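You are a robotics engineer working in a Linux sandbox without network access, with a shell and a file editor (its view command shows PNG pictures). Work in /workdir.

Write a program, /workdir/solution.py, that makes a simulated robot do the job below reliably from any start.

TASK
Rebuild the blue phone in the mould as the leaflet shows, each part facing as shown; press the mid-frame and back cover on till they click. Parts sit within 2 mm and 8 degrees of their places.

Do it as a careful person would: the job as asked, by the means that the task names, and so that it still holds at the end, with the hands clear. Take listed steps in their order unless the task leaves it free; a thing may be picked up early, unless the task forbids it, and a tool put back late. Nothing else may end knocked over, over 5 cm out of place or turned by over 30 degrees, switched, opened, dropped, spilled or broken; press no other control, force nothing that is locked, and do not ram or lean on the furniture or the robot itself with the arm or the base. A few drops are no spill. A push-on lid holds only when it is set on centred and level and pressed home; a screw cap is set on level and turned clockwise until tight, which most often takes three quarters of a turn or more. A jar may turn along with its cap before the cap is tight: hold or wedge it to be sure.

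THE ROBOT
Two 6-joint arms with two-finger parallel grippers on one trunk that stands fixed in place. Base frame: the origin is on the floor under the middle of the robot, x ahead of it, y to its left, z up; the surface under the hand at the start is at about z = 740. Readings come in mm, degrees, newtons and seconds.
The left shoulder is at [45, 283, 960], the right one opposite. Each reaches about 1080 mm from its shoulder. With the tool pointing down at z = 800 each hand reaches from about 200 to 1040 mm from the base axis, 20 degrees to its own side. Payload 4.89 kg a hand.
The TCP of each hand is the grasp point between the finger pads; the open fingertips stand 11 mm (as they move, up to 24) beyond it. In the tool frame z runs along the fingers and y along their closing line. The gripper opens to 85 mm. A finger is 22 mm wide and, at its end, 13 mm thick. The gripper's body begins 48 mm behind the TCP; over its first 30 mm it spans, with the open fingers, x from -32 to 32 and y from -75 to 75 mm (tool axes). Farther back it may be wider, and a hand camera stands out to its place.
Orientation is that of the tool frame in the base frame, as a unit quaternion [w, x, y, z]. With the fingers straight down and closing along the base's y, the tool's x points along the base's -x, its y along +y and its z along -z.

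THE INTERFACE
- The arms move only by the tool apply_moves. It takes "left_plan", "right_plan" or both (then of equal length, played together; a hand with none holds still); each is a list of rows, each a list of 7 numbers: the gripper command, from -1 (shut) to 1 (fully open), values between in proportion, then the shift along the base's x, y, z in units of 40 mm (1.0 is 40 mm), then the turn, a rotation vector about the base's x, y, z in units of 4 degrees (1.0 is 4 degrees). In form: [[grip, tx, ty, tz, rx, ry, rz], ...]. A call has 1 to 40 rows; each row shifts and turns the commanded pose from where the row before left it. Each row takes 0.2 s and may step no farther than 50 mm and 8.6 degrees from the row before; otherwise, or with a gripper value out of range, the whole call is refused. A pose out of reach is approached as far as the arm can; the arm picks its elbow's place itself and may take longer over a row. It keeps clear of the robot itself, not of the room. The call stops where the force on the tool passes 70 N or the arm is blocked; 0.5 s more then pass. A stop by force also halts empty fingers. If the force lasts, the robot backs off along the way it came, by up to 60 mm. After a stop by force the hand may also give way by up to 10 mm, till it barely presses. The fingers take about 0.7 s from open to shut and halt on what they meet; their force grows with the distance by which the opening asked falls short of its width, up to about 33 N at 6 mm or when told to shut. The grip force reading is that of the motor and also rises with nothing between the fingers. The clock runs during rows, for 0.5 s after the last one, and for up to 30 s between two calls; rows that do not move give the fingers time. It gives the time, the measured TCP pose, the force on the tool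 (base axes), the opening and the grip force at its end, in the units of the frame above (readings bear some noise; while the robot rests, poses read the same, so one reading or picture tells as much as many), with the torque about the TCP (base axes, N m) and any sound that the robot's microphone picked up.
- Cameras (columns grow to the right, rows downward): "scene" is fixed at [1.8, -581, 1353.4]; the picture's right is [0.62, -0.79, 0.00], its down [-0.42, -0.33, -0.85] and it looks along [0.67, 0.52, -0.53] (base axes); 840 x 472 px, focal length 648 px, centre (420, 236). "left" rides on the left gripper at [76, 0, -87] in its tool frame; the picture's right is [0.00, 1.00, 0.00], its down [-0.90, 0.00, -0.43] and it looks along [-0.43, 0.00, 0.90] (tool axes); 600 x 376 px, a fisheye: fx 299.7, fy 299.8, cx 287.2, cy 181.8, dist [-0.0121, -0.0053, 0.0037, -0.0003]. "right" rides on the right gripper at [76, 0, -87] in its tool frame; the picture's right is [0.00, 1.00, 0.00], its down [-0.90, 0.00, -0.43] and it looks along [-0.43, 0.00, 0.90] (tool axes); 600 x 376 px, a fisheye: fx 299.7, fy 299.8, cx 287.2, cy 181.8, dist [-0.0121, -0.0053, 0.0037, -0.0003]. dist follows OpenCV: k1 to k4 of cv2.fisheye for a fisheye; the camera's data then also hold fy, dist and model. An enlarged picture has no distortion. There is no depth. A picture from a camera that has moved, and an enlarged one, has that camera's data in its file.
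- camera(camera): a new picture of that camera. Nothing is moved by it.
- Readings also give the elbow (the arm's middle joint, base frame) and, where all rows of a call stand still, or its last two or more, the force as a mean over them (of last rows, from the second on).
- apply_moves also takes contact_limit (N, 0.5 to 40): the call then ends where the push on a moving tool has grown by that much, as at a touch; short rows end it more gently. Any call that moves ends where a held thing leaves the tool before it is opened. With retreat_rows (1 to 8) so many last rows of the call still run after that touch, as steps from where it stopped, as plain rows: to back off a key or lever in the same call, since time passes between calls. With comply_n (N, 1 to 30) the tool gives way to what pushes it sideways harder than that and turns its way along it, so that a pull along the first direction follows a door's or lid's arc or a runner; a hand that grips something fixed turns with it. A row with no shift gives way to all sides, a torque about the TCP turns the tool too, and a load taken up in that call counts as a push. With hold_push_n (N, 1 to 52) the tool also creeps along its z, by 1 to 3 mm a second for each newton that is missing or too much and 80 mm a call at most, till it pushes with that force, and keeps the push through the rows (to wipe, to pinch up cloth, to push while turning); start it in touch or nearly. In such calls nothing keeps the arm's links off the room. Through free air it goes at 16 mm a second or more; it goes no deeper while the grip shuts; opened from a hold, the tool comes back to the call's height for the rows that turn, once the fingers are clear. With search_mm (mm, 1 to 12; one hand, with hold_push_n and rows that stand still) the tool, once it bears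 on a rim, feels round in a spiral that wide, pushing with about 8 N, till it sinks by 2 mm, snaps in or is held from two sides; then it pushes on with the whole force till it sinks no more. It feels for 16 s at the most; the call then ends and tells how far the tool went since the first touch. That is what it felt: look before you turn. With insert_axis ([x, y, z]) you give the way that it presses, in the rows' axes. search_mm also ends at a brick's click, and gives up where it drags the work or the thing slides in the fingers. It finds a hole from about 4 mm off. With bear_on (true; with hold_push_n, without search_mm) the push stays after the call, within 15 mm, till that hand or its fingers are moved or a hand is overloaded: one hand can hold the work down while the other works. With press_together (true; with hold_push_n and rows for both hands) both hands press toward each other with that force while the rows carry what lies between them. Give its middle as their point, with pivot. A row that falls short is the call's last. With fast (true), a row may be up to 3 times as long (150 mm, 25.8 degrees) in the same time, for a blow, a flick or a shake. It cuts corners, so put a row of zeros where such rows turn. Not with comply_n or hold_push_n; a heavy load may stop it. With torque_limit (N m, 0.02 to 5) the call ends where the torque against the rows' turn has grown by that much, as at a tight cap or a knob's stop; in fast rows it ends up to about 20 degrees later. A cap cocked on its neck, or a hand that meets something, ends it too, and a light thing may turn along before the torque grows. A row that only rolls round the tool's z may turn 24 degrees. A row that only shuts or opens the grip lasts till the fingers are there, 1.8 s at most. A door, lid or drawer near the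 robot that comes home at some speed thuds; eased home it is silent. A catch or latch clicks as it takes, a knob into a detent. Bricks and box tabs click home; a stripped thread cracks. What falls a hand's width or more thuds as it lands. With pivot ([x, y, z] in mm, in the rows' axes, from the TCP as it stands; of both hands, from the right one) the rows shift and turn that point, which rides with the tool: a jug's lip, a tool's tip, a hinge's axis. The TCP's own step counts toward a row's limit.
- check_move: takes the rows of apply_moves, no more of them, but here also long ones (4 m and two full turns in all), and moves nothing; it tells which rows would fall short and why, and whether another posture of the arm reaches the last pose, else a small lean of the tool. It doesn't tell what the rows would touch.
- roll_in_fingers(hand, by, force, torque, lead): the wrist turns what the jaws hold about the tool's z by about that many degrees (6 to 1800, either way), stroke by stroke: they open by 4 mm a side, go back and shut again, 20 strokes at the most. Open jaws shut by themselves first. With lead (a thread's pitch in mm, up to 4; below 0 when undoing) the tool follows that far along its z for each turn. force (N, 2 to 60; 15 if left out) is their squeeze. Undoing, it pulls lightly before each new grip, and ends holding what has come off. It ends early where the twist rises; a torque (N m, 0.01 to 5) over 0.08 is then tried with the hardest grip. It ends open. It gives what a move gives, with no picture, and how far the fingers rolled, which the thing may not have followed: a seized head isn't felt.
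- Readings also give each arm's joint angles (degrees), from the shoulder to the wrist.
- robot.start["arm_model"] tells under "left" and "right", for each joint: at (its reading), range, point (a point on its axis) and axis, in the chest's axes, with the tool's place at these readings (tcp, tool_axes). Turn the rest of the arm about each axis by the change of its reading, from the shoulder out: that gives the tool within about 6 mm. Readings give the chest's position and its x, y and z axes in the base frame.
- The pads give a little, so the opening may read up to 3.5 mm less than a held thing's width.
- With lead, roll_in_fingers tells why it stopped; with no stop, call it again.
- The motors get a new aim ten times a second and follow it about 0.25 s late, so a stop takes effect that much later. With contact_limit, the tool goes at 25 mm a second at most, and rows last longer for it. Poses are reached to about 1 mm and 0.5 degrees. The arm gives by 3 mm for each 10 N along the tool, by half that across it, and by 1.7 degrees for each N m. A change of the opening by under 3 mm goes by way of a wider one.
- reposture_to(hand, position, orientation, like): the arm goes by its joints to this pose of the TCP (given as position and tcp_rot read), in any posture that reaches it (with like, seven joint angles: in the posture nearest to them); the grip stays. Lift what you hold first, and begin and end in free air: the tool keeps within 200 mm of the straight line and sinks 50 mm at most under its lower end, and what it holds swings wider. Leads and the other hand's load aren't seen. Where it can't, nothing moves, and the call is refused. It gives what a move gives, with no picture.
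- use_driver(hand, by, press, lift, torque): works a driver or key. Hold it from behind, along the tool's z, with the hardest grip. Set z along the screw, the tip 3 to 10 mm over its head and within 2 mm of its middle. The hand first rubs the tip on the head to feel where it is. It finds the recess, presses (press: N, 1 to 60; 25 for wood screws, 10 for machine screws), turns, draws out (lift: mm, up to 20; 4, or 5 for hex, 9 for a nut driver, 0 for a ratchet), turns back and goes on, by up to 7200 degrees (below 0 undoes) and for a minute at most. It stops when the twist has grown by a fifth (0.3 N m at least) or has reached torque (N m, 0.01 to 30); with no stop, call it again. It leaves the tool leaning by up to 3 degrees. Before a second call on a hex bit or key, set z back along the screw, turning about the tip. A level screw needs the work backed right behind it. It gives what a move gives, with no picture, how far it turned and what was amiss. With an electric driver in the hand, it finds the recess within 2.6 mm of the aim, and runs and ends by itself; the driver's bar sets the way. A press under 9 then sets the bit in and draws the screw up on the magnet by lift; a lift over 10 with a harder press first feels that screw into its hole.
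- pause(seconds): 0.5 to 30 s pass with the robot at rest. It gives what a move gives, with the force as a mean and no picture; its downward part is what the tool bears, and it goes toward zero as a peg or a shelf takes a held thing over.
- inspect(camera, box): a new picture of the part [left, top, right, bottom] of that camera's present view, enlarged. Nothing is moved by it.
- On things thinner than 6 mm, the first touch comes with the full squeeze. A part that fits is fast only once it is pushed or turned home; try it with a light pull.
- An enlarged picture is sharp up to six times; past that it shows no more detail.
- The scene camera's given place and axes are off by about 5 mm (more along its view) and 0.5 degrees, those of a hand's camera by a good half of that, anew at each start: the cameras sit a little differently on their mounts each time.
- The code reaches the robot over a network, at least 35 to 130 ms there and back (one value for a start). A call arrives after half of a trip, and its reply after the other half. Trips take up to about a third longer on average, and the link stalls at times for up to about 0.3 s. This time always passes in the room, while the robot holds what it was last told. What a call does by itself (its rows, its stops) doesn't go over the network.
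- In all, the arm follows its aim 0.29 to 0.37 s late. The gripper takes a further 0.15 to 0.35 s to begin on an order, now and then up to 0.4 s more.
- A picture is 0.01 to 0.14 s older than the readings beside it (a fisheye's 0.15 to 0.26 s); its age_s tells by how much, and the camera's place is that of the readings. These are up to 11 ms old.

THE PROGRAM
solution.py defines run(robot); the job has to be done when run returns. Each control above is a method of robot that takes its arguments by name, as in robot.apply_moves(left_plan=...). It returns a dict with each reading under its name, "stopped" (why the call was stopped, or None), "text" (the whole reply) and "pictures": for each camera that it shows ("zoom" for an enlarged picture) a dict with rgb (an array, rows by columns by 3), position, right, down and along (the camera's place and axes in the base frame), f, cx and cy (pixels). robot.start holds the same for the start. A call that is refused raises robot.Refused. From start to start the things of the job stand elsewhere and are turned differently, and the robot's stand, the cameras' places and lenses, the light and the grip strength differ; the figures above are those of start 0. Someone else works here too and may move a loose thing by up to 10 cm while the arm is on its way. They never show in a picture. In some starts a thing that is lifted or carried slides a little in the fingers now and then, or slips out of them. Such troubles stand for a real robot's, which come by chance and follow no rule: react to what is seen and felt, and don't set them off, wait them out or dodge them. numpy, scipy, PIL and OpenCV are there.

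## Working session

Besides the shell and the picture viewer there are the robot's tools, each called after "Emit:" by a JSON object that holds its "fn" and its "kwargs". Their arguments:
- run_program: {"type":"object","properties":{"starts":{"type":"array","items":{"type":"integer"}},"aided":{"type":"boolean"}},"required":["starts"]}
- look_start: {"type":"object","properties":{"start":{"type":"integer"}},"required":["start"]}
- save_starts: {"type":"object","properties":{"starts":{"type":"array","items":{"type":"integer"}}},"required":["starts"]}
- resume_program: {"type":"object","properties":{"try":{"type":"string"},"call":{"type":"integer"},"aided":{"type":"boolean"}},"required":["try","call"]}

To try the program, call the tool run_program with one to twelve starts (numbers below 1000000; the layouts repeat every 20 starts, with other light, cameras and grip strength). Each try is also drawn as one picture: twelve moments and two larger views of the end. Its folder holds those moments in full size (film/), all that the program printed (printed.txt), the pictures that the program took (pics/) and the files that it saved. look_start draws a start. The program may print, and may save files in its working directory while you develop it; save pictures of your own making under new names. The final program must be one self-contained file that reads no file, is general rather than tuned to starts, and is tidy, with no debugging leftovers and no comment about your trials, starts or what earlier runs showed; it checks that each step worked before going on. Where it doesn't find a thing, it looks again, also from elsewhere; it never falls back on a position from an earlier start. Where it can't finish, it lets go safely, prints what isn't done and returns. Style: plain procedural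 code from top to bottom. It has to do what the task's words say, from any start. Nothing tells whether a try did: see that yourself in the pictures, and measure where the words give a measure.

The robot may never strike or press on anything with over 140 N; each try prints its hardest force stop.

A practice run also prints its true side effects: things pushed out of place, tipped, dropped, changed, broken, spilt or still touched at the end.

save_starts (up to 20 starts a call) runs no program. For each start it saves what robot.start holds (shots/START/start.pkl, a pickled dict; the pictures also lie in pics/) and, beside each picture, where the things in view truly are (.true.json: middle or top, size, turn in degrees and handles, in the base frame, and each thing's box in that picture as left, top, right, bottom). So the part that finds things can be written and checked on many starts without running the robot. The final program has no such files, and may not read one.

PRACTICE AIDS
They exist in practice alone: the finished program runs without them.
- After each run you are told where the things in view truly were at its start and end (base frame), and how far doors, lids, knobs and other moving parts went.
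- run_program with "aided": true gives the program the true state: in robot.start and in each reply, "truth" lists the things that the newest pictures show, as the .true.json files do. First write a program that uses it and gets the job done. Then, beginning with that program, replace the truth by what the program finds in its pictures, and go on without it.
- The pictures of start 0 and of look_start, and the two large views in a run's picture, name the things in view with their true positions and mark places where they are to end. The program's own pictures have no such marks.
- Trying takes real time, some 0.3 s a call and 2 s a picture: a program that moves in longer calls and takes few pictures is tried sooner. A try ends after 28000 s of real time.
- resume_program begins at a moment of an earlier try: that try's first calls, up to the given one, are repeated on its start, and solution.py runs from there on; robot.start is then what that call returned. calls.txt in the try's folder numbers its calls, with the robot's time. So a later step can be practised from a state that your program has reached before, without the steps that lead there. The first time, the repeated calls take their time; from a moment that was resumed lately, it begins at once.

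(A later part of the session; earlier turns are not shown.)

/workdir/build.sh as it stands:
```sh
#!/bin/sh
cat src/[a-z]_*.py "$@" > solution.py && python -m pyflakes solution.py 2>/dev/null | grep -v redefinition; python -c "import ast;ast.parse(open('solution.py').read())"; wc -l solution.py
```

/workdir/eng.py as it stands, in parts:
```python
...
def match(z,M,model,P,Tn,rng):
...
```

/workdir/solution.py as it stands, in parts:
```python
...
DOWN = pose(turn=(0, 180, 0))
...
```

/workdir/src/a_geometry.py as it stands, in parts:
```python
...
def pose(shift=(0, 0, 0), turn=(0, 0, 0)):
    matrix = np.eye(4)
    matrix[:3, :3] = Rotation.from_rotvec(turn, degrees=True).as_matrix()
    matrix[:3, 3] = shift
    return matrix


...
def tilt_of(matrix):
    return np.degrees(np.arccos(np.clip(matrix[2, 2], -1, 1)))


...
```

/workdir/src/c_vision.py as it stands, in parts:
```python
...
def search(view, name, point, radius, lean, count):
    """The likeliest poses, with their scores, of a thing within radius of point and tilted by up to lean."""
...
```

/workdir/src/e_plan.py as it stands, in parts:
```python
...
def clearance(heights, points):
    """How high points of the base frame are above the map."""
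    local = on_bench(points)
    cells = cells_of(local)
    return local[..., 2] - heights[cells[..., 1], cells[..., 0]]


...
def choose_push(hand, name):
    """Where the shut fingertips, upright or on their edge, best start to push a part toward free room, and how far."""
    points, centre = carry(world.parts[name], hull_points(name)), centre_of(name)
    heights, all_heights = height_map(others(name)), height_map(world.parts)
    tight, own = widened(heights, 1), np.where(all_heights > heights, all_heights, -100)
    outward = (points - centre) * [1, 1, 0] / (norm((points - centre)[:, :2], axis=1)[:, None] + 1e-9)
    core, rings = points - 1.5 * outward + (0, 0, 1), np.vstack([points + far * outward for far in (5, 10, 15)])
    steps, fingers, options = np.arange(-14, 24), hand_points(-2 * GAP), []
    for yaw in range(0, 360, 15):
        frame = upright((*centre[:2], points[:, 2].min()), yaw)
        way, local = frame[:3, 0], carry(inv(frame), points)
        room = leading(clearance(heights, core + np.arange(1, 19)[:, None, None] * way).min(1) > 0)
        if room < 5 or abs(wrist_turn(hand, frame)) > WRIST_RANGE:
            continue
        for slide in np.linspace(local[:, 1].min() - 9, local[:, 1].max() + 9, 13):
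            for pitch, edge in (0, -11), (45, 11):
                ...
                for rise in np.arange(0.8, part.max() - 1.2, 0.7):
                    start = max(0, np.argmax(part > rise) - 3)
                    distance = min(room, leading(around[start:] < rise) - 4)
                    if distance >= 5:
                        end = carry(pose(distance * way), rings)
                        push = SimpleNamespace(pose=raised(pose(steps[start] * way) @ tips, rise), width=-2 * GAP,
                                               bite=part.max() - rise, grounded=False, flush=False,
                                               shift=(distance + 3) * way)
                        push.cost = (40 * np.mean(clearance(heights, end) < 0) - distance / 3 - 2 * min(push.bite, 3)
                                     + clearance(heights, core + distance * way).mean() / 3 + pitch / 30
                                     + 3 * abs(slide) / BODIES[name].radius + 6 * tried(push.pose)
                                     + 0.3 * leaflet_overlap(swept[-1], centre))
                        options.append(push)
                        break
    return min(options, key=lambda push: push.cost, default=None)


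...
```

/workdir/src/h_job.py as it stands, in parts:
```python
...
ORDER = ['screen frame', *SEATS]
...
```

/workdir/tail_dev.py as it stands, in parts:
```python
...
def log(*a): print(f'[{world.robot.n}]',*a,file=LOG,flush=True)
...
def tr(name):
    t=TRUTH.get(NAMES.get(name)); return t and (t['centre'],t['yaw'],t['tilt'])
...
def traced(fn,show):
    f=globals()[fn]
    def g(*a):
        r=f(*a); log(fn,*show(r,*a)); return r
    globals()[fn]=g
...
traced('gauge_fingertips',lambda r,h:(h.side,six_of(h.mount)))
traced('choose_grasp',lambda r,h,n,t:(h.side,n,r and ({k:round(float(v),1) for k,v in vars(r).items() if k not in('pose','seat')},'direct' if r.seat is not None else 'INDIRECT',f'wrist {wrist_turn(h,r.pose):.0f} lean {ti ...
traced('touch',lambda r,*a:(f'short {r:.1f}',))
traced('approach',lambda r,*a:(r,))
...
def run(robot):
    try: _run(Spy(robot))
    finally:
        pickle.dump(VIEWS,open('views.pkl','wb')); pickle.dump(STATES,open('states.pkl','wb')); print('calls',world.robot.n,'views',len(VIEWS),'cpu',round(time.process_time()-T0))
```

View /workdir/v/a.png

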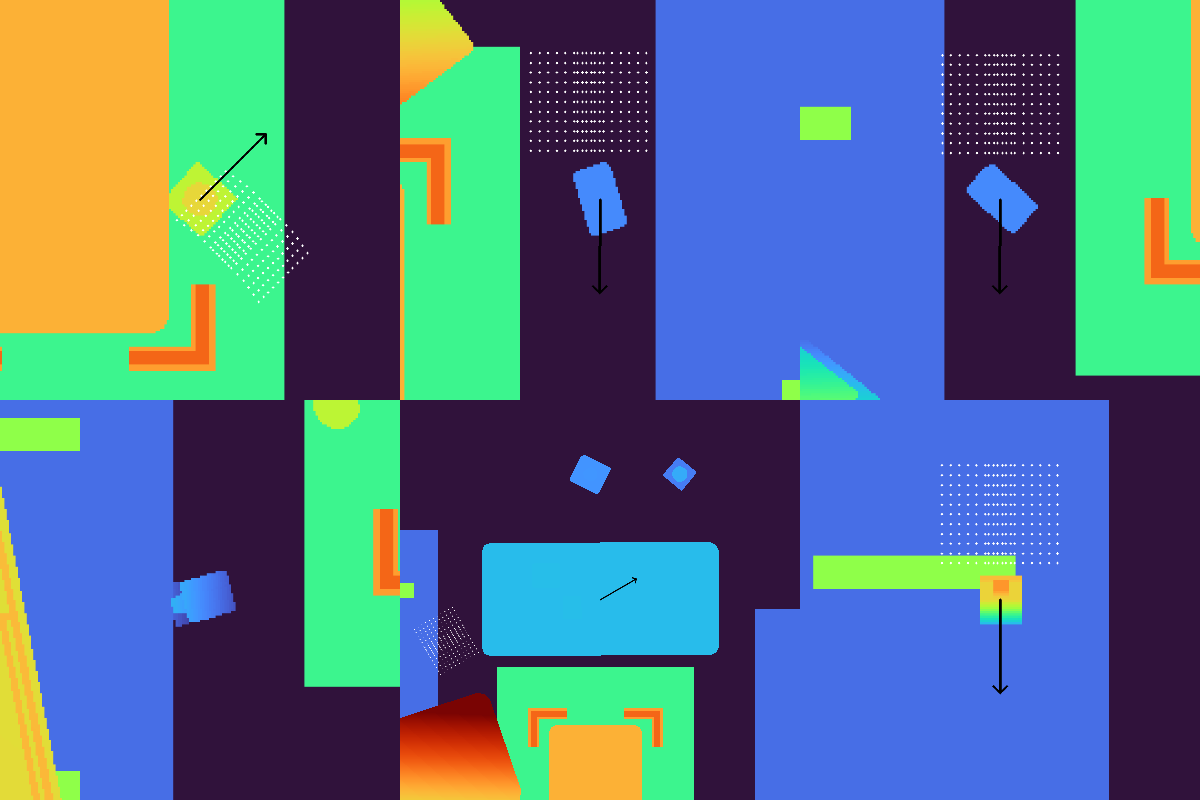

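```bash
cd /workdir && python - <<'E'
def sub(f,a,b,n=1):
    s=open('src/'+f).read(); assert s.count(a)>=1,(f,a); open('src/'+f,'w').write(s.replace(a,b) if n==0 else s.replace(a,b,n))
sub('e_plan.py',"""    core, rings = points - 1.5 * outward + (0, 0, 1), np.vstack([points + far * outward for far in (5, 10, 15)])
""","""    core, rings = points - 1.5 * outward, np.vstack([points + far * outward for far in (5, 10, 15)])
    core[:, 2] += 1 + np.clip(-clearance(heights, core), 0, 3)
""")
sub('e_plan.py',"2 * min(push.bite, 3)","4 * min(push.bite, 3)")
E
python t7.py
```

```text
13 camera (np.float64(3.3693398472937135), array([-18.19, -10.5 ,  -0.  ]), np.float64(-2.492677862093192), np.float64(44.999999999999986)) 0.4553225040435791
1 earpiece (np.float64(3.23000020980835), array([-21.,   0.,  -0.]), np.float64(-11.235578909956388), np.float64(0.0)) 0.6448392868041992
13 earpiece (np.float64(1.8300002098083494), array([-21.,   0.,  -0.]), np.float64(-5.047273566506124), np.float64(0.0)) 0.6486344337463379
1 jack (np.float64(2.3138915806160876), array([-18.19, -10.5 ,  -0.  ]), np.float64(1.5993976080500367), np.float64(0.0)) 0.39509034156799316
3 mid-frame (np.float64(5.080000114440918), array([10.5 , 18.19, -0.  ]), np.float64(-12.49877283476474), np.float64(45.0)) 0.7430877685546875
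19 jack (np.float64(5.1687615954545665), array([-21.,   0.,  -0.]), np.float64(-15.186751180319195), np.float64(0.0)) 0.46159982681274414
```

View /workdir/v/a.png

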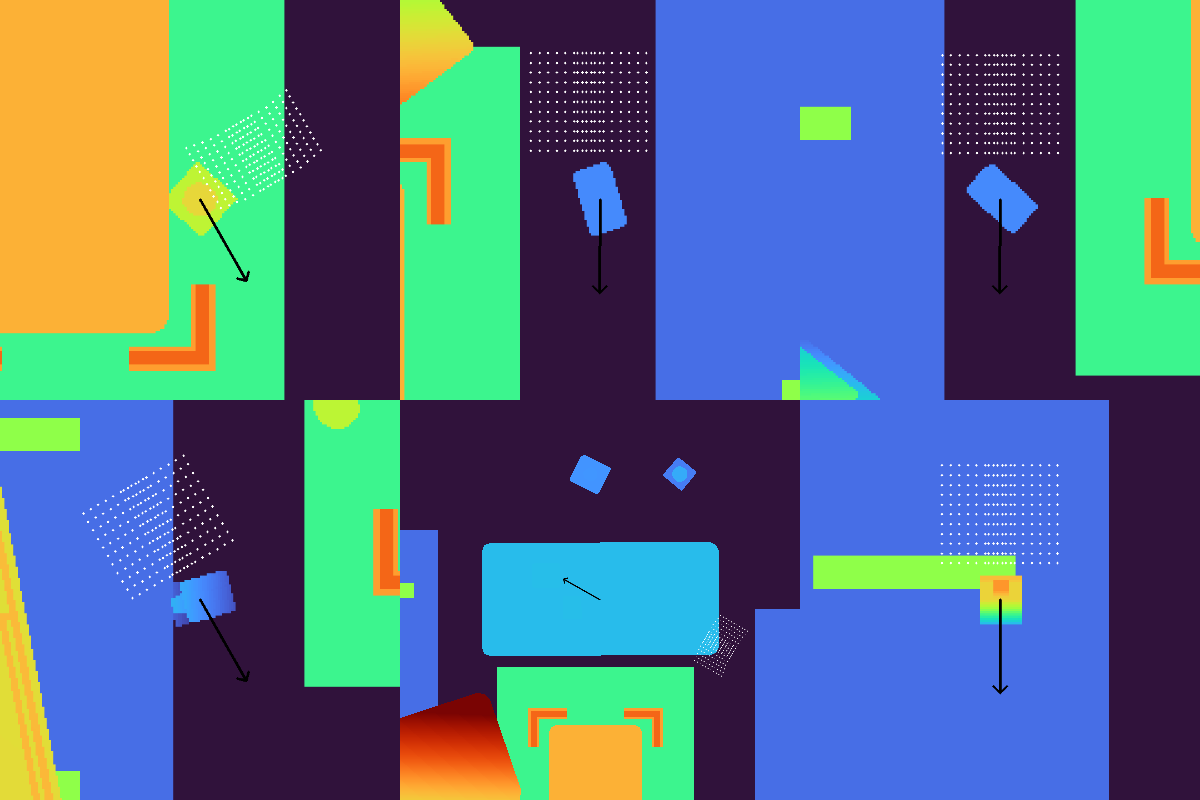

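```bash
cd /workdir && python - <<'E'
s=open('tail_dev.py').read()
s=s.replace("traced('touch',","traced('choose_push',lambda r,h,n:(h.side,n,r and (f'bite {r.bite:.1f} cost {r.cost:.1f} lean {tilt_of(r.pose@DOWN):.0f}',r.shift)))\ntraced('touch',")
s=s.replace("({k:round(float(v),1) for k,v in vars(r).items() if k not in('pose','seat')},","(' '.join(f'{k} {float(v):.1f}' for k,v in vars(r).items() if k not in('pose','seat')),")
s=s.replace("print('calls',","log('END',[(n,tr(n)) for n in ORDER]); print('calls',")
open('tail_dev.py','w').write(s)
E
cat > summ.py <<'E'
import sys,glob,re
for d in sorted(glob.glob(f'/workdir/runs/{sys.argv[1]}*'),key=lambda d:int(d.split('start')[-1])):
    try: L=open(d+'/log.txt').read().split('\n')
    except Exception: print(d,'no log'); continue
    out=[]; cur=None; n=0
    for l in L:
        m=re.match(r'\[(\d+)\] (.*)',l)
        if not m: continue
        c,t=m.group(1),m.group(2).strip()
        if t.startswith('==== move_part'):
            w=t.split(); nm=' '.join(w[2:-3]); out.append(f'| {nm.split()[0][:5]}'+('' if w[-3]=='True' else '(aside)')); n=0
        elif t.startswith('choose_grasp'):
            if 'INDIRECT' in t and 'aside' not in out[-1]: out.append('ind')
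            if t.endswith('None'): out.append('NOGRASP')
        elif t.startswith('choose_push'): out.append(f'PUSH@{c}')
        elif t.startswith('approach False'): out.append(f'APPR@{c}')
        elif t.startswith('pick') and ' None ' in t: out.append(f'MISS@{c}')
        elif t.startswith('pick') and 'False' in t: out.append('unk')
        elif t.startswith('dev bring'): n+=1
        elif t.startswith('bring_to_seat') and not t.startswith('bring_to_seat v'): out.append(f'{n}' if 'True True True' in t else f'BRING{n}@{c}')
        elif t.startswith('stop') and 'left the tool' in t: out.append(f'SLIP@{c}')
        elif t.startswith('stop') and 'changed by as much' not in t: out.append(f'STOP@{c}')
        elif t.startswith('stop bring'): out.append('c')
        elif t.startswith('misplaced [') and t!='misplaced []': out.append('?'+t[10:].replace("'",''))
        elif t.startswith('HEARD'): out.append(t[6:])
        elif t.startswith('press False'): out.append(f'NOCLICK@{c}')
        elif t.startswith('recognise v'):
            s=re.search(r' s([\d.]+) c(-?[\d.]+)',t)
            if not s or float(s.group(1))<.5 or float(s.group(1))+float(s.group(2))<1.15: out.append('~'+t.split()[3][:3])
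    p=open(d+'/printed.txt').read().strip().split('\n')
    print(d.split('/')[-1],' '.join(out),'=>',p[-2][:90] if len(p)>1 else '',p[-1][:80]); print()
E
./build.sh tail_dev.py
```

```text
1432 solution.py
```

Emit:
{"fn": "run_program", "kwargs": {"starts": [1,2,3,8,13,19], "aided": true}}

```text
start 1: the program ran to its end; ended at 903 s after 483 calls; force stops 0; side effects: none; picture: runs/016_start1/film.png
truly, at the start (base frame, mm): pocketed screen frame middle [403.0, 238.0, 754.0], turned -79.0 degrees; blue logic board middle [617.0, -191.0, 742.0], turned -41.0 degrees; headphone jack module middle [425.0, 173.0, 744.0], turned 15.0 degrees; silver earpiece module middle [542.0, 32.0, 742.0], turned -163.0 degrees; square rear camera middle [648.0, 78.0, 743.0], turned 15.0 degrees; black and white loudspeaker middle [408.0, -34.0, 745.0], turned 121.0 degrees; green port board middle [367.0, -82.0, 742.0], turned 154.0 degrees; round vibration motor middle [468.0, 143.0, 751.0], turned -139.0 degrees; yellow-banded battery middle [581.0, 92.0, 750.0], turned 126.0 degrees; small mid-frame middle [403.0, 407.0, 745.0], turned 135.0 degrees; blue back cover middle [542.0, 301.0, 753.0], turned 1.0 degrees; orange narrow plug middle [427.0, 518.0, 743.0], turned -90.0 degrees; orange wide plug middle [427.0, 582.0, 744.0], turned -90.0 degrees; leaflet middle [786.0, 100.0, 873.0], turned -90.0 degrees; orange test lead middle [321.0, 550.0, 742.0]; label feeder middle [411.0, -340.0, 777.0], turned -90.0 degrees
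truly, at the end (base frame, mm): pocketed screen frame middle [490.0, 100.0, 759.0], turned -90.0 degrees; blue logic board middle [518.0, 100.0, 761.0], turned -91.0 degrees; headphone jack module middle [539.0, 120.0, 761.0], turned -90.0 degrees; silver earpiece module middle [541.0, 100.0, 761.0], turned 90.0 degrees; square rear camera middle [540.0, 81.0, 762.0], turned -89.0 degrees; black and white loudspeaker middle [442.0, 117.0, 761.0], turned 90.0 degrees; green port board middle [443.0, 97.0, 761.0], turned -91.0 degrees; round vibration motor middle [440.0, 80.0, 761.0], turned 44.0 degrees; yellow-banded battery middle [478.0, 99.0, 761.0], turned -90.0 degrees; small mid-frame middle [490.0, 100.0, 762.0], turned -90.0 degrees; blue back cover middle [490.0, 100.0, 763.0], turned -90.0 degrees; orange wide plug middle [427.0, 582.0, 744.0], turned -90.0 degrees; white narrow plug middle [427.0, 648.0, 743.0], turned -90.0 degrees; mailer back wall middle [431.0, -655.0, 741.0], turned to -0.0 degrees (shut 90.0, open 0.0); mailer left back ear middle [429.0, -540.0, 741.0], turned to 0.0 degrees (shut 90.0, open 0.0); mailer left lid wing middle [515.0, -552.0, 741.0], turned to 0.0 degrees (shut 90.0, open 0.0)
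truly, parts that move: mailer back wall turns from 90 (shut) to 0 (open) degrees: -0 at the start, -0 to -0 on the way, -0 at the end; mailer left back ear turns from 90 (shut) to 0 (open) degrees: 0 at the start, 0 to 0 on the way, 0 at the end; mailer left lid wing turns from 90 (shut) to 0 (open) degrees: 0 at the start, 0 to 0 on the way, 0 at the end; mailer lid turns from 90 (shut) to 0 (open) degrees: -0 at the start, -0 to -0 on the way, -0 at the end
The phone is rebuilt.
calls 483 views 185 cpu 162

start 2: the program ran to its end; ended at 841 s after 451 calls; force stops 0; side effects: none; picture: runs/016_start2/film.png
truly, at the start (base frame, mm): pocketed screen frame middle [473.0, 130.0, 751.0], turned -53.0 degrees; blue logic board middle [630.0, 1.0, 751.0], turned -21.0 degrees; headphone jack module middle [674.0, 154.0, 745.0], turned 63.0 degrees; silver earpiece module middle [752.0, -70.0, 742.0], turned 159.0 degrees; square rear camera middle [741.0, -177.0, 743.0], turned -38.0 degrees; black and white loudspeaker middle [729.0, -115.0, 742.0], turned 142.0 degrees; green port board middle [734.0, 86.0, 742.0], turned -10.0 degrees; round vibration motor middle [647.0, -181.0, 745.0], turned -40.0 degrees; yellow-banded battery middle [603.0, 294.0, 745.0], turned 148.0 degrees; small mid-frame middle [464.0, 327.0, 745.0], turned -93.0 degrees; blue back cover middle [737.0, 227.0, 750.0], turned 178.0 degrees; label middle [471.0, -390.0, 815.0], turned -90.0 degrees; label feeder middle [511.0, -390.0, 777.0], turned -90.0 degrees; orange narrow plug middle [527.0, 468.0, 743.0], turned -90.0 degrees; orange wide plug middle [527.0, 532.0, 744.0], turned -90.0 degrees; white narrow plug middle [527.0, 598.0, 743.0], turned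 -90.0 degrees
truly, at the end (base frame, mm): pocketed screen frame middle [590.0, 50.0, 759.0], turned -90.0 degrees; blue logic board middle [618.0, 50.0, 761.0], turned -90.0 degrees; headphone jack module middle [640.0, 70.0, 761.0], turned -89.0 degrees; silver earpiece module middle [642.0, 50.0, 761.0], turned -90.0 degrees; square rear camera middle [640.0, 31.0, 762.0], turned -90.0 degrees; black and white loudspeaker middle [543.0, 67.0, 761.0], turned 90.0 degrees; green port board middle [543.0, 48.0, 761.0], turned -90.0 degrees; round vibration motor middle [540.0, 30.0, 761.0], turned -46.0 degrees; yellow-banded battery middle [578.0, 50.0, 761.0], turned -90.0 degrees; small mid-frame middle [590.0, 50.0, 762.0], turned -90.0 degrees; blue back cover middle [590.0, 50.0, 763.0], turned -90.0 degrees; mailer left outer wall middle [445.0, -582.0, 741.0], turned to -0.0 degrees (shut 90.0, open 0.0); mailer left wall top middle [445.0, -550.0, 741.0], turned to 0.0 degrees (shut 90.0, open 0.0); label middle [471.0, -390.0, 815.0], turned -90.0 degrees; mailer left back ear middle [529.0, -590.0, 741.0], turned to 0.0 degrees (shut 90.0, open 0.0); mailer left inner wall middle [445.0, -518.0, 741.0], turned to 0.0 degrees (shut 90.0, open 0.0)
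truly, parts that move: mailer left outer wall turns from 90 (shut) to 0 (open) degrees: -0 at the start, -0 to -0 on the way, -0 at the end; mailer left wall top turns from 90 (shut) to 0 (open) degrees: 0 at the start, 0 to 0 on the way, 0 at the end; mailer left back ear turns from 90 (shut) to 0 (open) degrees: 0 at the start, 0 to 0 on the way, 0 at the end; mailer left inner wall turns from 90 (shut) to 0 (open) degrees: 0 at the start, 0 to 0 on the way, 0 at the end
The phone is rebuilt.
calls 451 views 171 cpu 113

start 3: the program ran to its end; ended at 986 s after 539 calls; force stops 0; side effects: none; picture: runs/016_start3/film.png
truly, at the start (base frame, mm): pocketed screen frame middle [488.0, 279.0, 749.0], turned 57.0 degrees; blue logic board middle [408.0, 33.0, 742.0], turned 14.0 degrees; headphone jack module middle [393.0, -186.0, 742.0], turned 12.0 degrees; silver earpiece module middle [652.0, -306.0, 742.0], turned 88.0 degrees; square rear camera middle [723.0, -42.0, 743.0], turned -129.0 degrees; black and white loudspeaker middle [722.0, 2.0, 742.0], turned -27.0 degrees; green port board middle [705.0, -208.0, 742.0], turned 99.0 degrees; round vibration motor middle [418.0, -157.0, 742.0], turned 83.0 degrees; yellow-banded battery middle [676.0, 241.0, 745.0], turned -131.0 degrees; small mid-frame middle [658.0, -2.0, 743.0], turned 0.0 degrees; blue back cover middle [566.0, 102.0, 754.0], turned 19.0 degrees; orange narrow plug middle [477.0, 418.0, 743.0], turned -90.0 degrees; orange wide plug middle [477.0, 482.0, 744.0], turned -90.0 degrees; white narrow plug middle [477.0, 548.0, 743.0], turned -90.0 degrees; label middle [421.0, -440.0, 815.0], turned -90.0 degrees; orange test lead middle [371.0, 450.0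, 742.0]
truly, at the end (base frame, mm): pocketed screen frame middle [540.0, 0.0, 759.0], turned -90.0 degrees; blue logic board middle [568.0, 0.0, 761.0], turned -90.0 degrees; headphone jack module middle [590.0, 20.0, 761.0], turned -90.0 degrees; silver earpiece module middle [591.0, 1.0, 761.0], turned 90.0 degrees; square rear camera middle [590.0, -18.0, 762.0], turned -90.0 degrees; black and white loudspeaker middle [493.0, 18.0, 761.0], turned -90.0 degrees; green port board middle [493.0, -2.0, 761.0], turned -90.0 degrees; round vibration motor middle [490.0, -19.0, 761.0], turned 106.0 degrees; yellow-banded battery middle [528.0, 0.0, 761.0], turned -90.0 degrees; small mid-frame middle [540.0, 0.0, 762.0], turned -90.0 degrees; blue back cover middle [540.0, 0.0, 763.0], turned -90.0 degrees; label middle [421.0, -440.0, 815.0], turned -90.0 degrees; white narrow plug middle [477.0, 548.0, 743.0], turned -90.0 degrees; mailer left back ear middle [479.0, -640.0, 741.0], turned to 0.0 degrees (shut 90.0, open 0.0); mailer left wall top middle [395.0, -600.0, 741.0], turned to 0.0 degrees (shut 90.0, open 0.0); mailer left inner wall middle [395.0, -568.0, 741.0], turned to 0.0 degrees (shut 90.0, open 0.0)
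truly, parts that move: mailer left back ear turns from 90 (shut) to 0 (open) degrees: 0 at the start, 0 to 0 on the way, 0 at the end; mailer left wall top turns from 90 (shut) to 0 (open) degrees: 0 at the start, 0 to 0 on the way, 0 at the end; mailer left inner wall turns from 90 (shut) to 0 (open) degrees: 0 at the start, 0 to 0 on the way, 0 at the end; mailer left outer wall turns from 90 (shut) to 0 (open) degrees: -0 at the start, -0 to -0 on the way, -0 at the end
The phone is rebuilt.
calls 539 views 207 cpu 148

start 8: the program ran to its end; ended at 1014 s after 570 calls; force stops 0; side effects: none; picture: runs/016_start8/film.png
truly, at the start (base frame, mm): pocketed screen frame middle [390.0, -51.0, 748.0], turned 135.0 degrees; blue logic board middle [485.0, 113.0, 742.0], turned -2.0 degrees; headphone jack module middle [667.0, -112.0, 742.0], turned -15.0 degrees; silver earpiece module middle [389.0, 56.0, 742.0], turned 147.0 degrees; square rear camera middle [526.0, -122.0, 746.0], turned -25.0 degrees; black and white loudspeaker middle [686.0, -158.0, 742.0], turned 37.0 degrees; green port board middle [484.0, -182.0, 749.0], turned 36.0 degrees; round vibration motor middle [522.0, 215.0, 745.0], turned -41.0 degrees; yellow-banded battery middle [603.0, 107.0, 744.0], turned 175.0 degrees; small mid-frame middle [399.0, 355.0, 745.0], turned -4.0 degrees; blue back cover middle [545.0, 361.0, 744.0], turned 96.0 degrees; label feeder middle [411.0, -390.0, 777.0], turned -90.0 degrees; label middle [371.0, -390.0, 815.0], turned -90.0 degrees; leaflet middle [769.0, 126.0, 873.0], turned -90.0 degrees; orange narrow plug middle [427.0, 468.0, 743.0], turned -90.0 degrees; mailer left lid wing middle [516.0, -602.0,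 741.0], turned to 0.0 degrees (shut 90.0, open 0.0)
truly, at the end (base frame, mm): pocketed screen frame middle [490.0, 50.0, 759.0], turned -90.0 degrees; blue logic board middle [518.0, 50.0, 761.0], turned -90.0 degrees; headphone jack module middle [539.0, 70.0, 761.0], turned -90.0 degrees; silver earpiece module middle [541.0, 49.0, 761.0], turned 90.0 degrees; square rear camera middle [539.0, 31.0, 762.0], turned -91.0 degrees; black and white loudspeaker middle [442.0, 67.0, 761.0], turned 90.0 degrees; green port board middle [442.0, 48.0, 761.0], turned -90.0 degrees; round vibration motor middle [439.0, 30.0, 761.0], turned -11.0 degrees; yellow-banded battery middle [477.0, 50.0, 761.0], turned -90.0 degrees; small mid-frame middle [490.0, 50.0, 762.0], turned -90.0 degrees; blue back cover middle [490.0, 50.0, 763.0], turned -90.0 degrees; mailer left back ear middle [429.0, -590.0, 741.0], turned to 0.0 degrees (shut 90.0, open 0.0); white narrow plug middle [427.0, 598.0, 743.0], turned -90.0 degrees; mailer left lid wing middle [516.0, -602.0, 741.0], turned to 0.0 degrees (shut 90.0, open 0.0); orange wide plug middle [427.0, 532.0, 744.0], turned -90.0 degrees; label middle [371.0, -390.0, 815.0], turned -90.0 degrees
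truly, parts that move: mailer left lid wing turns from 90 (shut) to 0 (open) degrees: 0 at the start, 0 to 0 on the way, 0 at the end; mailer left back ear turns from 90 (shut) to 0 (open) degrees: 0 at the start, 0 to 0 on the way, 0 at the end; mailer left outer wall turns from 90 (shut) to 0 (open) degrees: -0 at the start, -0 to -0 on the way, -0 at the end; mailer back wall turns from 90 (shut) to 0 (open) degrees: -0 at the start, -0 to -0 on the way, -0 at the end; mailer left inner wall turns from 90 (shut) to 0 (open) degrees: 0 at the start, 0 to 0 on the way, 0 at the end; mailer left wall top turns from 90 (shut) to 0 (open) degrees: 0 at the start, 0 to 0 on the way, 0 at the end
The phone is rebuilt.
calls 570 views 220 cpu 133

start 13: the program ran to its end; ended at 680 s after 235 calls; force stops 0; side effects: none; picture: runs/016_start13/film.png
truly, at the start (base frame, mm): pocketed screen frame middle [369.0, -158.0, 745.0], turned -6.0 degrees; blue logic board middle [391.0, 56.0, 751.0], turned -129.0 degrees; headphone jack module middle [440.0, -241.0, 745.0], turned 5.0 degrees; silver earpiece module middle [444.0, 17.0, 742.0], turned 48.0 degrees; square rear camera middle [466.0, -82.0, 752.0], turned -133.0 degrees; black and white loudspeaker middle [532.0, -259.0, 745.0], turned -94.0 degrees; green port board middle [358.0, -339.0, 742.0], turned -99.0 degrees; round vibration motor middle [568.0, -315.0, 745.0], turned 0.0 degrees; yellow-banded battery middle [345.0, 167.0, 748.0], turned -132.0 degrees; small mid-frame middle [454.0, 236.0, 749.0], turned -174.0 degrees; blue back cover middle [578.0, 188.0, 750.0], turned -94.0 degrees; label middle [371.0, -490.0, 815.0], turned -90.0 degrees; label feeder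 middle [411.0, -490.0, 777.0], turned -90.0 degrees; orange narrow plug middle [427.0, 368.0, 743.0], turned -90.0 degrees; leaflet middle [775.0, -59.0, 873.0], turned -88.0 degrees; orange wide plug middle [427.0, 432.0, 744.0], turned -90.0 degrees
truly, at the end (base frame, mm): pocketed screen frame middle [369.0, -158.0, 745.0], turned -6.0 degrees; blue logic board middle [391.0, 56.0, 751.0], turned -129.0 degrees; headphone jack module middle [440.0, -241.0, 745.0], turned 5.0 degrees; silver earpiece module middle [444.0, 17.0, 742.0], turned 48.0 degrees; square rear camera middle [374.0, -64.0, 743.0], turned -90.0 degrees; black and white loudspeaker middle [532.0, -259.0, 745.0], turned -94.0 degrees; green port board middle [358.0, -339.0, 742.0], turned -99.0 degrees; round vibration motor middle [568.0, -315.0, 745.0], turned 0.0 degrees; yellow-banded battery middle [345.0, 167.0, 748.0], turned -132.0 degrees; small mid-frame middle [454.0, 236.0, 749.0], turned -174.0 degrees; blue back cover middle [578.0, 188.0, 750.0], turned -94.0 degrees; label middle [371.0, -490.0, 815.0], turned -90.0 degrees; label feeder middle [411.0, -490.0, 777.0], turned -90.0 degrees; mailer left back ear middle [429.0, -690.0, 741.0], turned to 0.0 degrees (shut 90.0, open 0.0); white narrow plug middle [427.0, 498.0, 743.0], turned -90.0 degrees; mailer left inner wall middle [345.0, -618.0, 741.0], turned to 0.0 degrees (shut 90.0, open 0.0)
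truly, parts that move: mailer left back ear turns from 90 (shut) to 0 (open) degrees: 0 at the start, 0 to 0 on the way, 0 at the end; mailer left inner wall turns from 90 (shut) to 0 (open) degrees: 0 at the start, 0 to 0 on the way, 0 at the end; mailer left wall top turns from 90 (shut) to 0 (open) degrees: 0 at the start, 0 to 0 on the way, 0 at the end
Stopped: there is no room to grasp the camera. Not done: screen frame, logic board, camera, earpiece, jack, motor, port board, speaker, battery, mid-frame, back cover
calls 235 views 101 cpu 270

start 19: the program ran to its end; ended at 405 s after 151 calls; force stops 0; side effects: none; picture: runs/016_start19/film.png
truly, at the start (base frame, mm): pocketed screen frame middle [608.0, -1.0, 743.0], turned 176.0 degrees; blue logic board middle [338.0, 30.0, 742.0], turned 95.0 degrees; headphone jack module middle [454.0, 103.0, 749.0], turned -90.0 degrees; silver earpiece module middle [421.0, -1.0, 751.0], turned 99.0 degrees; square rear camera middle [514.0, -176.0, 746.0], turned 78.0 degrees; black and white loudspeaker middle [591.0, -138.0, 745.0], turned 161.0 degrees; green port board middle [365.0, 7.0, 742.0], turned 176.0 degrees; round vibration motor middle [686.0, -250.0, 742.0], turned -125.0 degrees; yellow-banded battery middle [631.0, 171.0, 749.0], turned -179.0 degrees; small mid-frame middle [484.0, 236.0, 748.0], turned -8.0 degrees; blue back cover middle [399.0, -159.0, 747.0], turned -132.0 degrees; label feeder middle [411.0, -440.0, 777.0], turned -90.0 degrees; label middle [371.0, -440.0, 815.0], turned -90.0 degrees; leaflet middle [786.0, 8.0, 873.0], turned -91.0 degrees; orange narrow plug middle [427.0, 418.0, 743.0], turned -90.0 degrees; orange wide plug middle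 [427.0, 482.0, 744.0], turned -90.0 degrees
truly, at the end (base frame, mm): pocketed screen frame middle [608.0, -1.0, 743.0], turned 176.0 degrees; blue logic board middle [338.0, 30.0, 742.0], turned 95.0 degrees; headphone jack module middle [454.0, 103.0, 749.0], turned -90.0 degrees; silver earpiece module middle [429.0, -7.0, 751.0], turned 90.0 degrees; square rear camera middle [514.0, -176.0, 746.0], turned 78.0 degrees; black and white loudspeaker middle [591.0, -138.0, 745.0], turned 161.0 degrees; green port board middle [365.0, 7.0, 742.0], turned 176.0 degrees; round vibration motor middle [686.0, -250.0, 742.0], turned -125.0 degrees; yellow-banded battery middle [631.0, 171.0, 749.0], turned -179.0 degrees; small mid-frame middle [484.0, 236.0, 748.0], turned -8.0 degrees; blue back cover middle [399.0, -159.0, 747.0], turned -132.0 degrees; label middle [371.0, -440.0, 815.0], turned -90.0 degrees; white narrow plug middle [427.0, 548.0, 743.0], turned -90.0 degrees; mailer left back ear middle [429.0, -640.0, 741.0], turned to 0.0 degrees (shut 90.0, open 0.0); label feeder middle [411.0, -440.0, 777.0], turned -90.0 degrees; mailer left lid wing middle [516.0, -652.0, 741.0], turned to 0.0 degrees (shut 90.0, open 0.0)
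truly, parts that move: mailer left back ear turns from 90 (shut) to 0 (open) degrees: 0 at the start, 0 to 0 on the way, 0 at the end; mailer left lid wing turns from 90 (shut) to 0 (open) degrees: 0 at the start, 0 to 0 on the way, 0 at the end; mailer left wall top turns from 90 (shut) to 0 (open) degrees: 0 at the start, 0 to 0 on the way, 0 at the end
Stopped: there is no room to grasp the earpiece. Not done: screen frame, logic board, camera, earpiece, jack, motor, port board, speaker, battery, mid-frame, back cover
calls 151 views 57 cpu 112
```

```bash
cd /workdir; python summ.py 016
```

```text
016_start1 ~cam ~cam ~cam ~cam ~cam ~cam ~cam ~cam | motor(aside) | batte(aside) | scree c c 7 | logic c c 11 | camer APPR@225 MISS@226 | camer 2 | earpi ind unk | earpi 2 | jack ind unk | jack 5 | motor 6 | port 2 | speak c 6 | batte 4 | mid-f 6 snap | back c 5 snap => The phone is rebuilt. calls 483 views 185 cpu 162

016_start2 | logic(aside) | scree 5 | logic 5 | camer BRING0@185 | camer 5 | earpi 4 | jack APPR@245 MISS@246 | jack 3 | motor 6 ?[jack] | port 3 ?[jack] | speak BRING0@340 | speak 3 | batte SLIP@380 BRING0@380 | mid-f 5 snap | back 6 snap => The phone is rebuilt. calls 451 views 171 cpu 113

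016_start3 | back(aside) | scree c 7 | logic SLIP@159 BRING0@159 ~log ~log | logic 4 | camer APPR@197 MISS@198 | camer 3 | earpi APPR@227 MISS@228 | earpi 5 | jack 3 | motor 7 | port 5 ?[jack] | speak unk | speak unk | speak 5 ?[camera] | batte c 8 | mid-f ind | mid-f SLIP@457 BRING0@457 ~mid ~mid | mid-f 8 snap | back c 7 snap => The phone is rebuilt. calls 539 views 207 cpu 148

016_start8 | scree(aside) | scree SLIP@129 SLIP@132 unk | scree c 8 | logic ind | logic c 14 | camer 6 | earpi 13 | jack APPR@303 MISS@304 | jack unk | jack 3 ?[jack] | motor c 8 | port ind unk | port 11 ?[jack] | speak c 4 ?[jack] | batte unk | batte 3 | mid-f 10 snap | back c 3 snap => The phone is rebuilt. calls 570 views 220 cpu 133

016_start13 ~mot ~mot ~mot ~mot | camer(aside) NOGRASP PUSH@88 | camer(aside) APPR@102 MISS@103 | camer(aside) NOGRASP PUSH@107 | camer(aside) unk ~cam ~cam ~cam ~cam ~cam ~cam ~cam ~cam ~cam ~cam ~cam ~cam ~cam ~cam ~cam ~cam ~cam ~cam ~cam ~cam ~cam ~cam | camer(aside) NOGRASP PUSH@234 => Stopped: there is no room to grasp the camera. Not done: screen frame, logic board, camera calls 235 views 101 cpu 270

016_start19 | earpi(aside) NOGRASP PUSH@84 | earpi(aside) NOGRASP PUSH@95 | earpi(aside) NOGRASP PUSH@106 | earpi(aside) PUSH@117 | earpi(aside) NOGRASP PUSH@128 | earpi(aside) NOGRASP PUSH@139 | earpi(aside) NOGRASP PUSH@150 => Stopped: there is no room to grasp the earpiece. Not done: screen frame, logic board, came calls 151 views 57 cpu 112
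```

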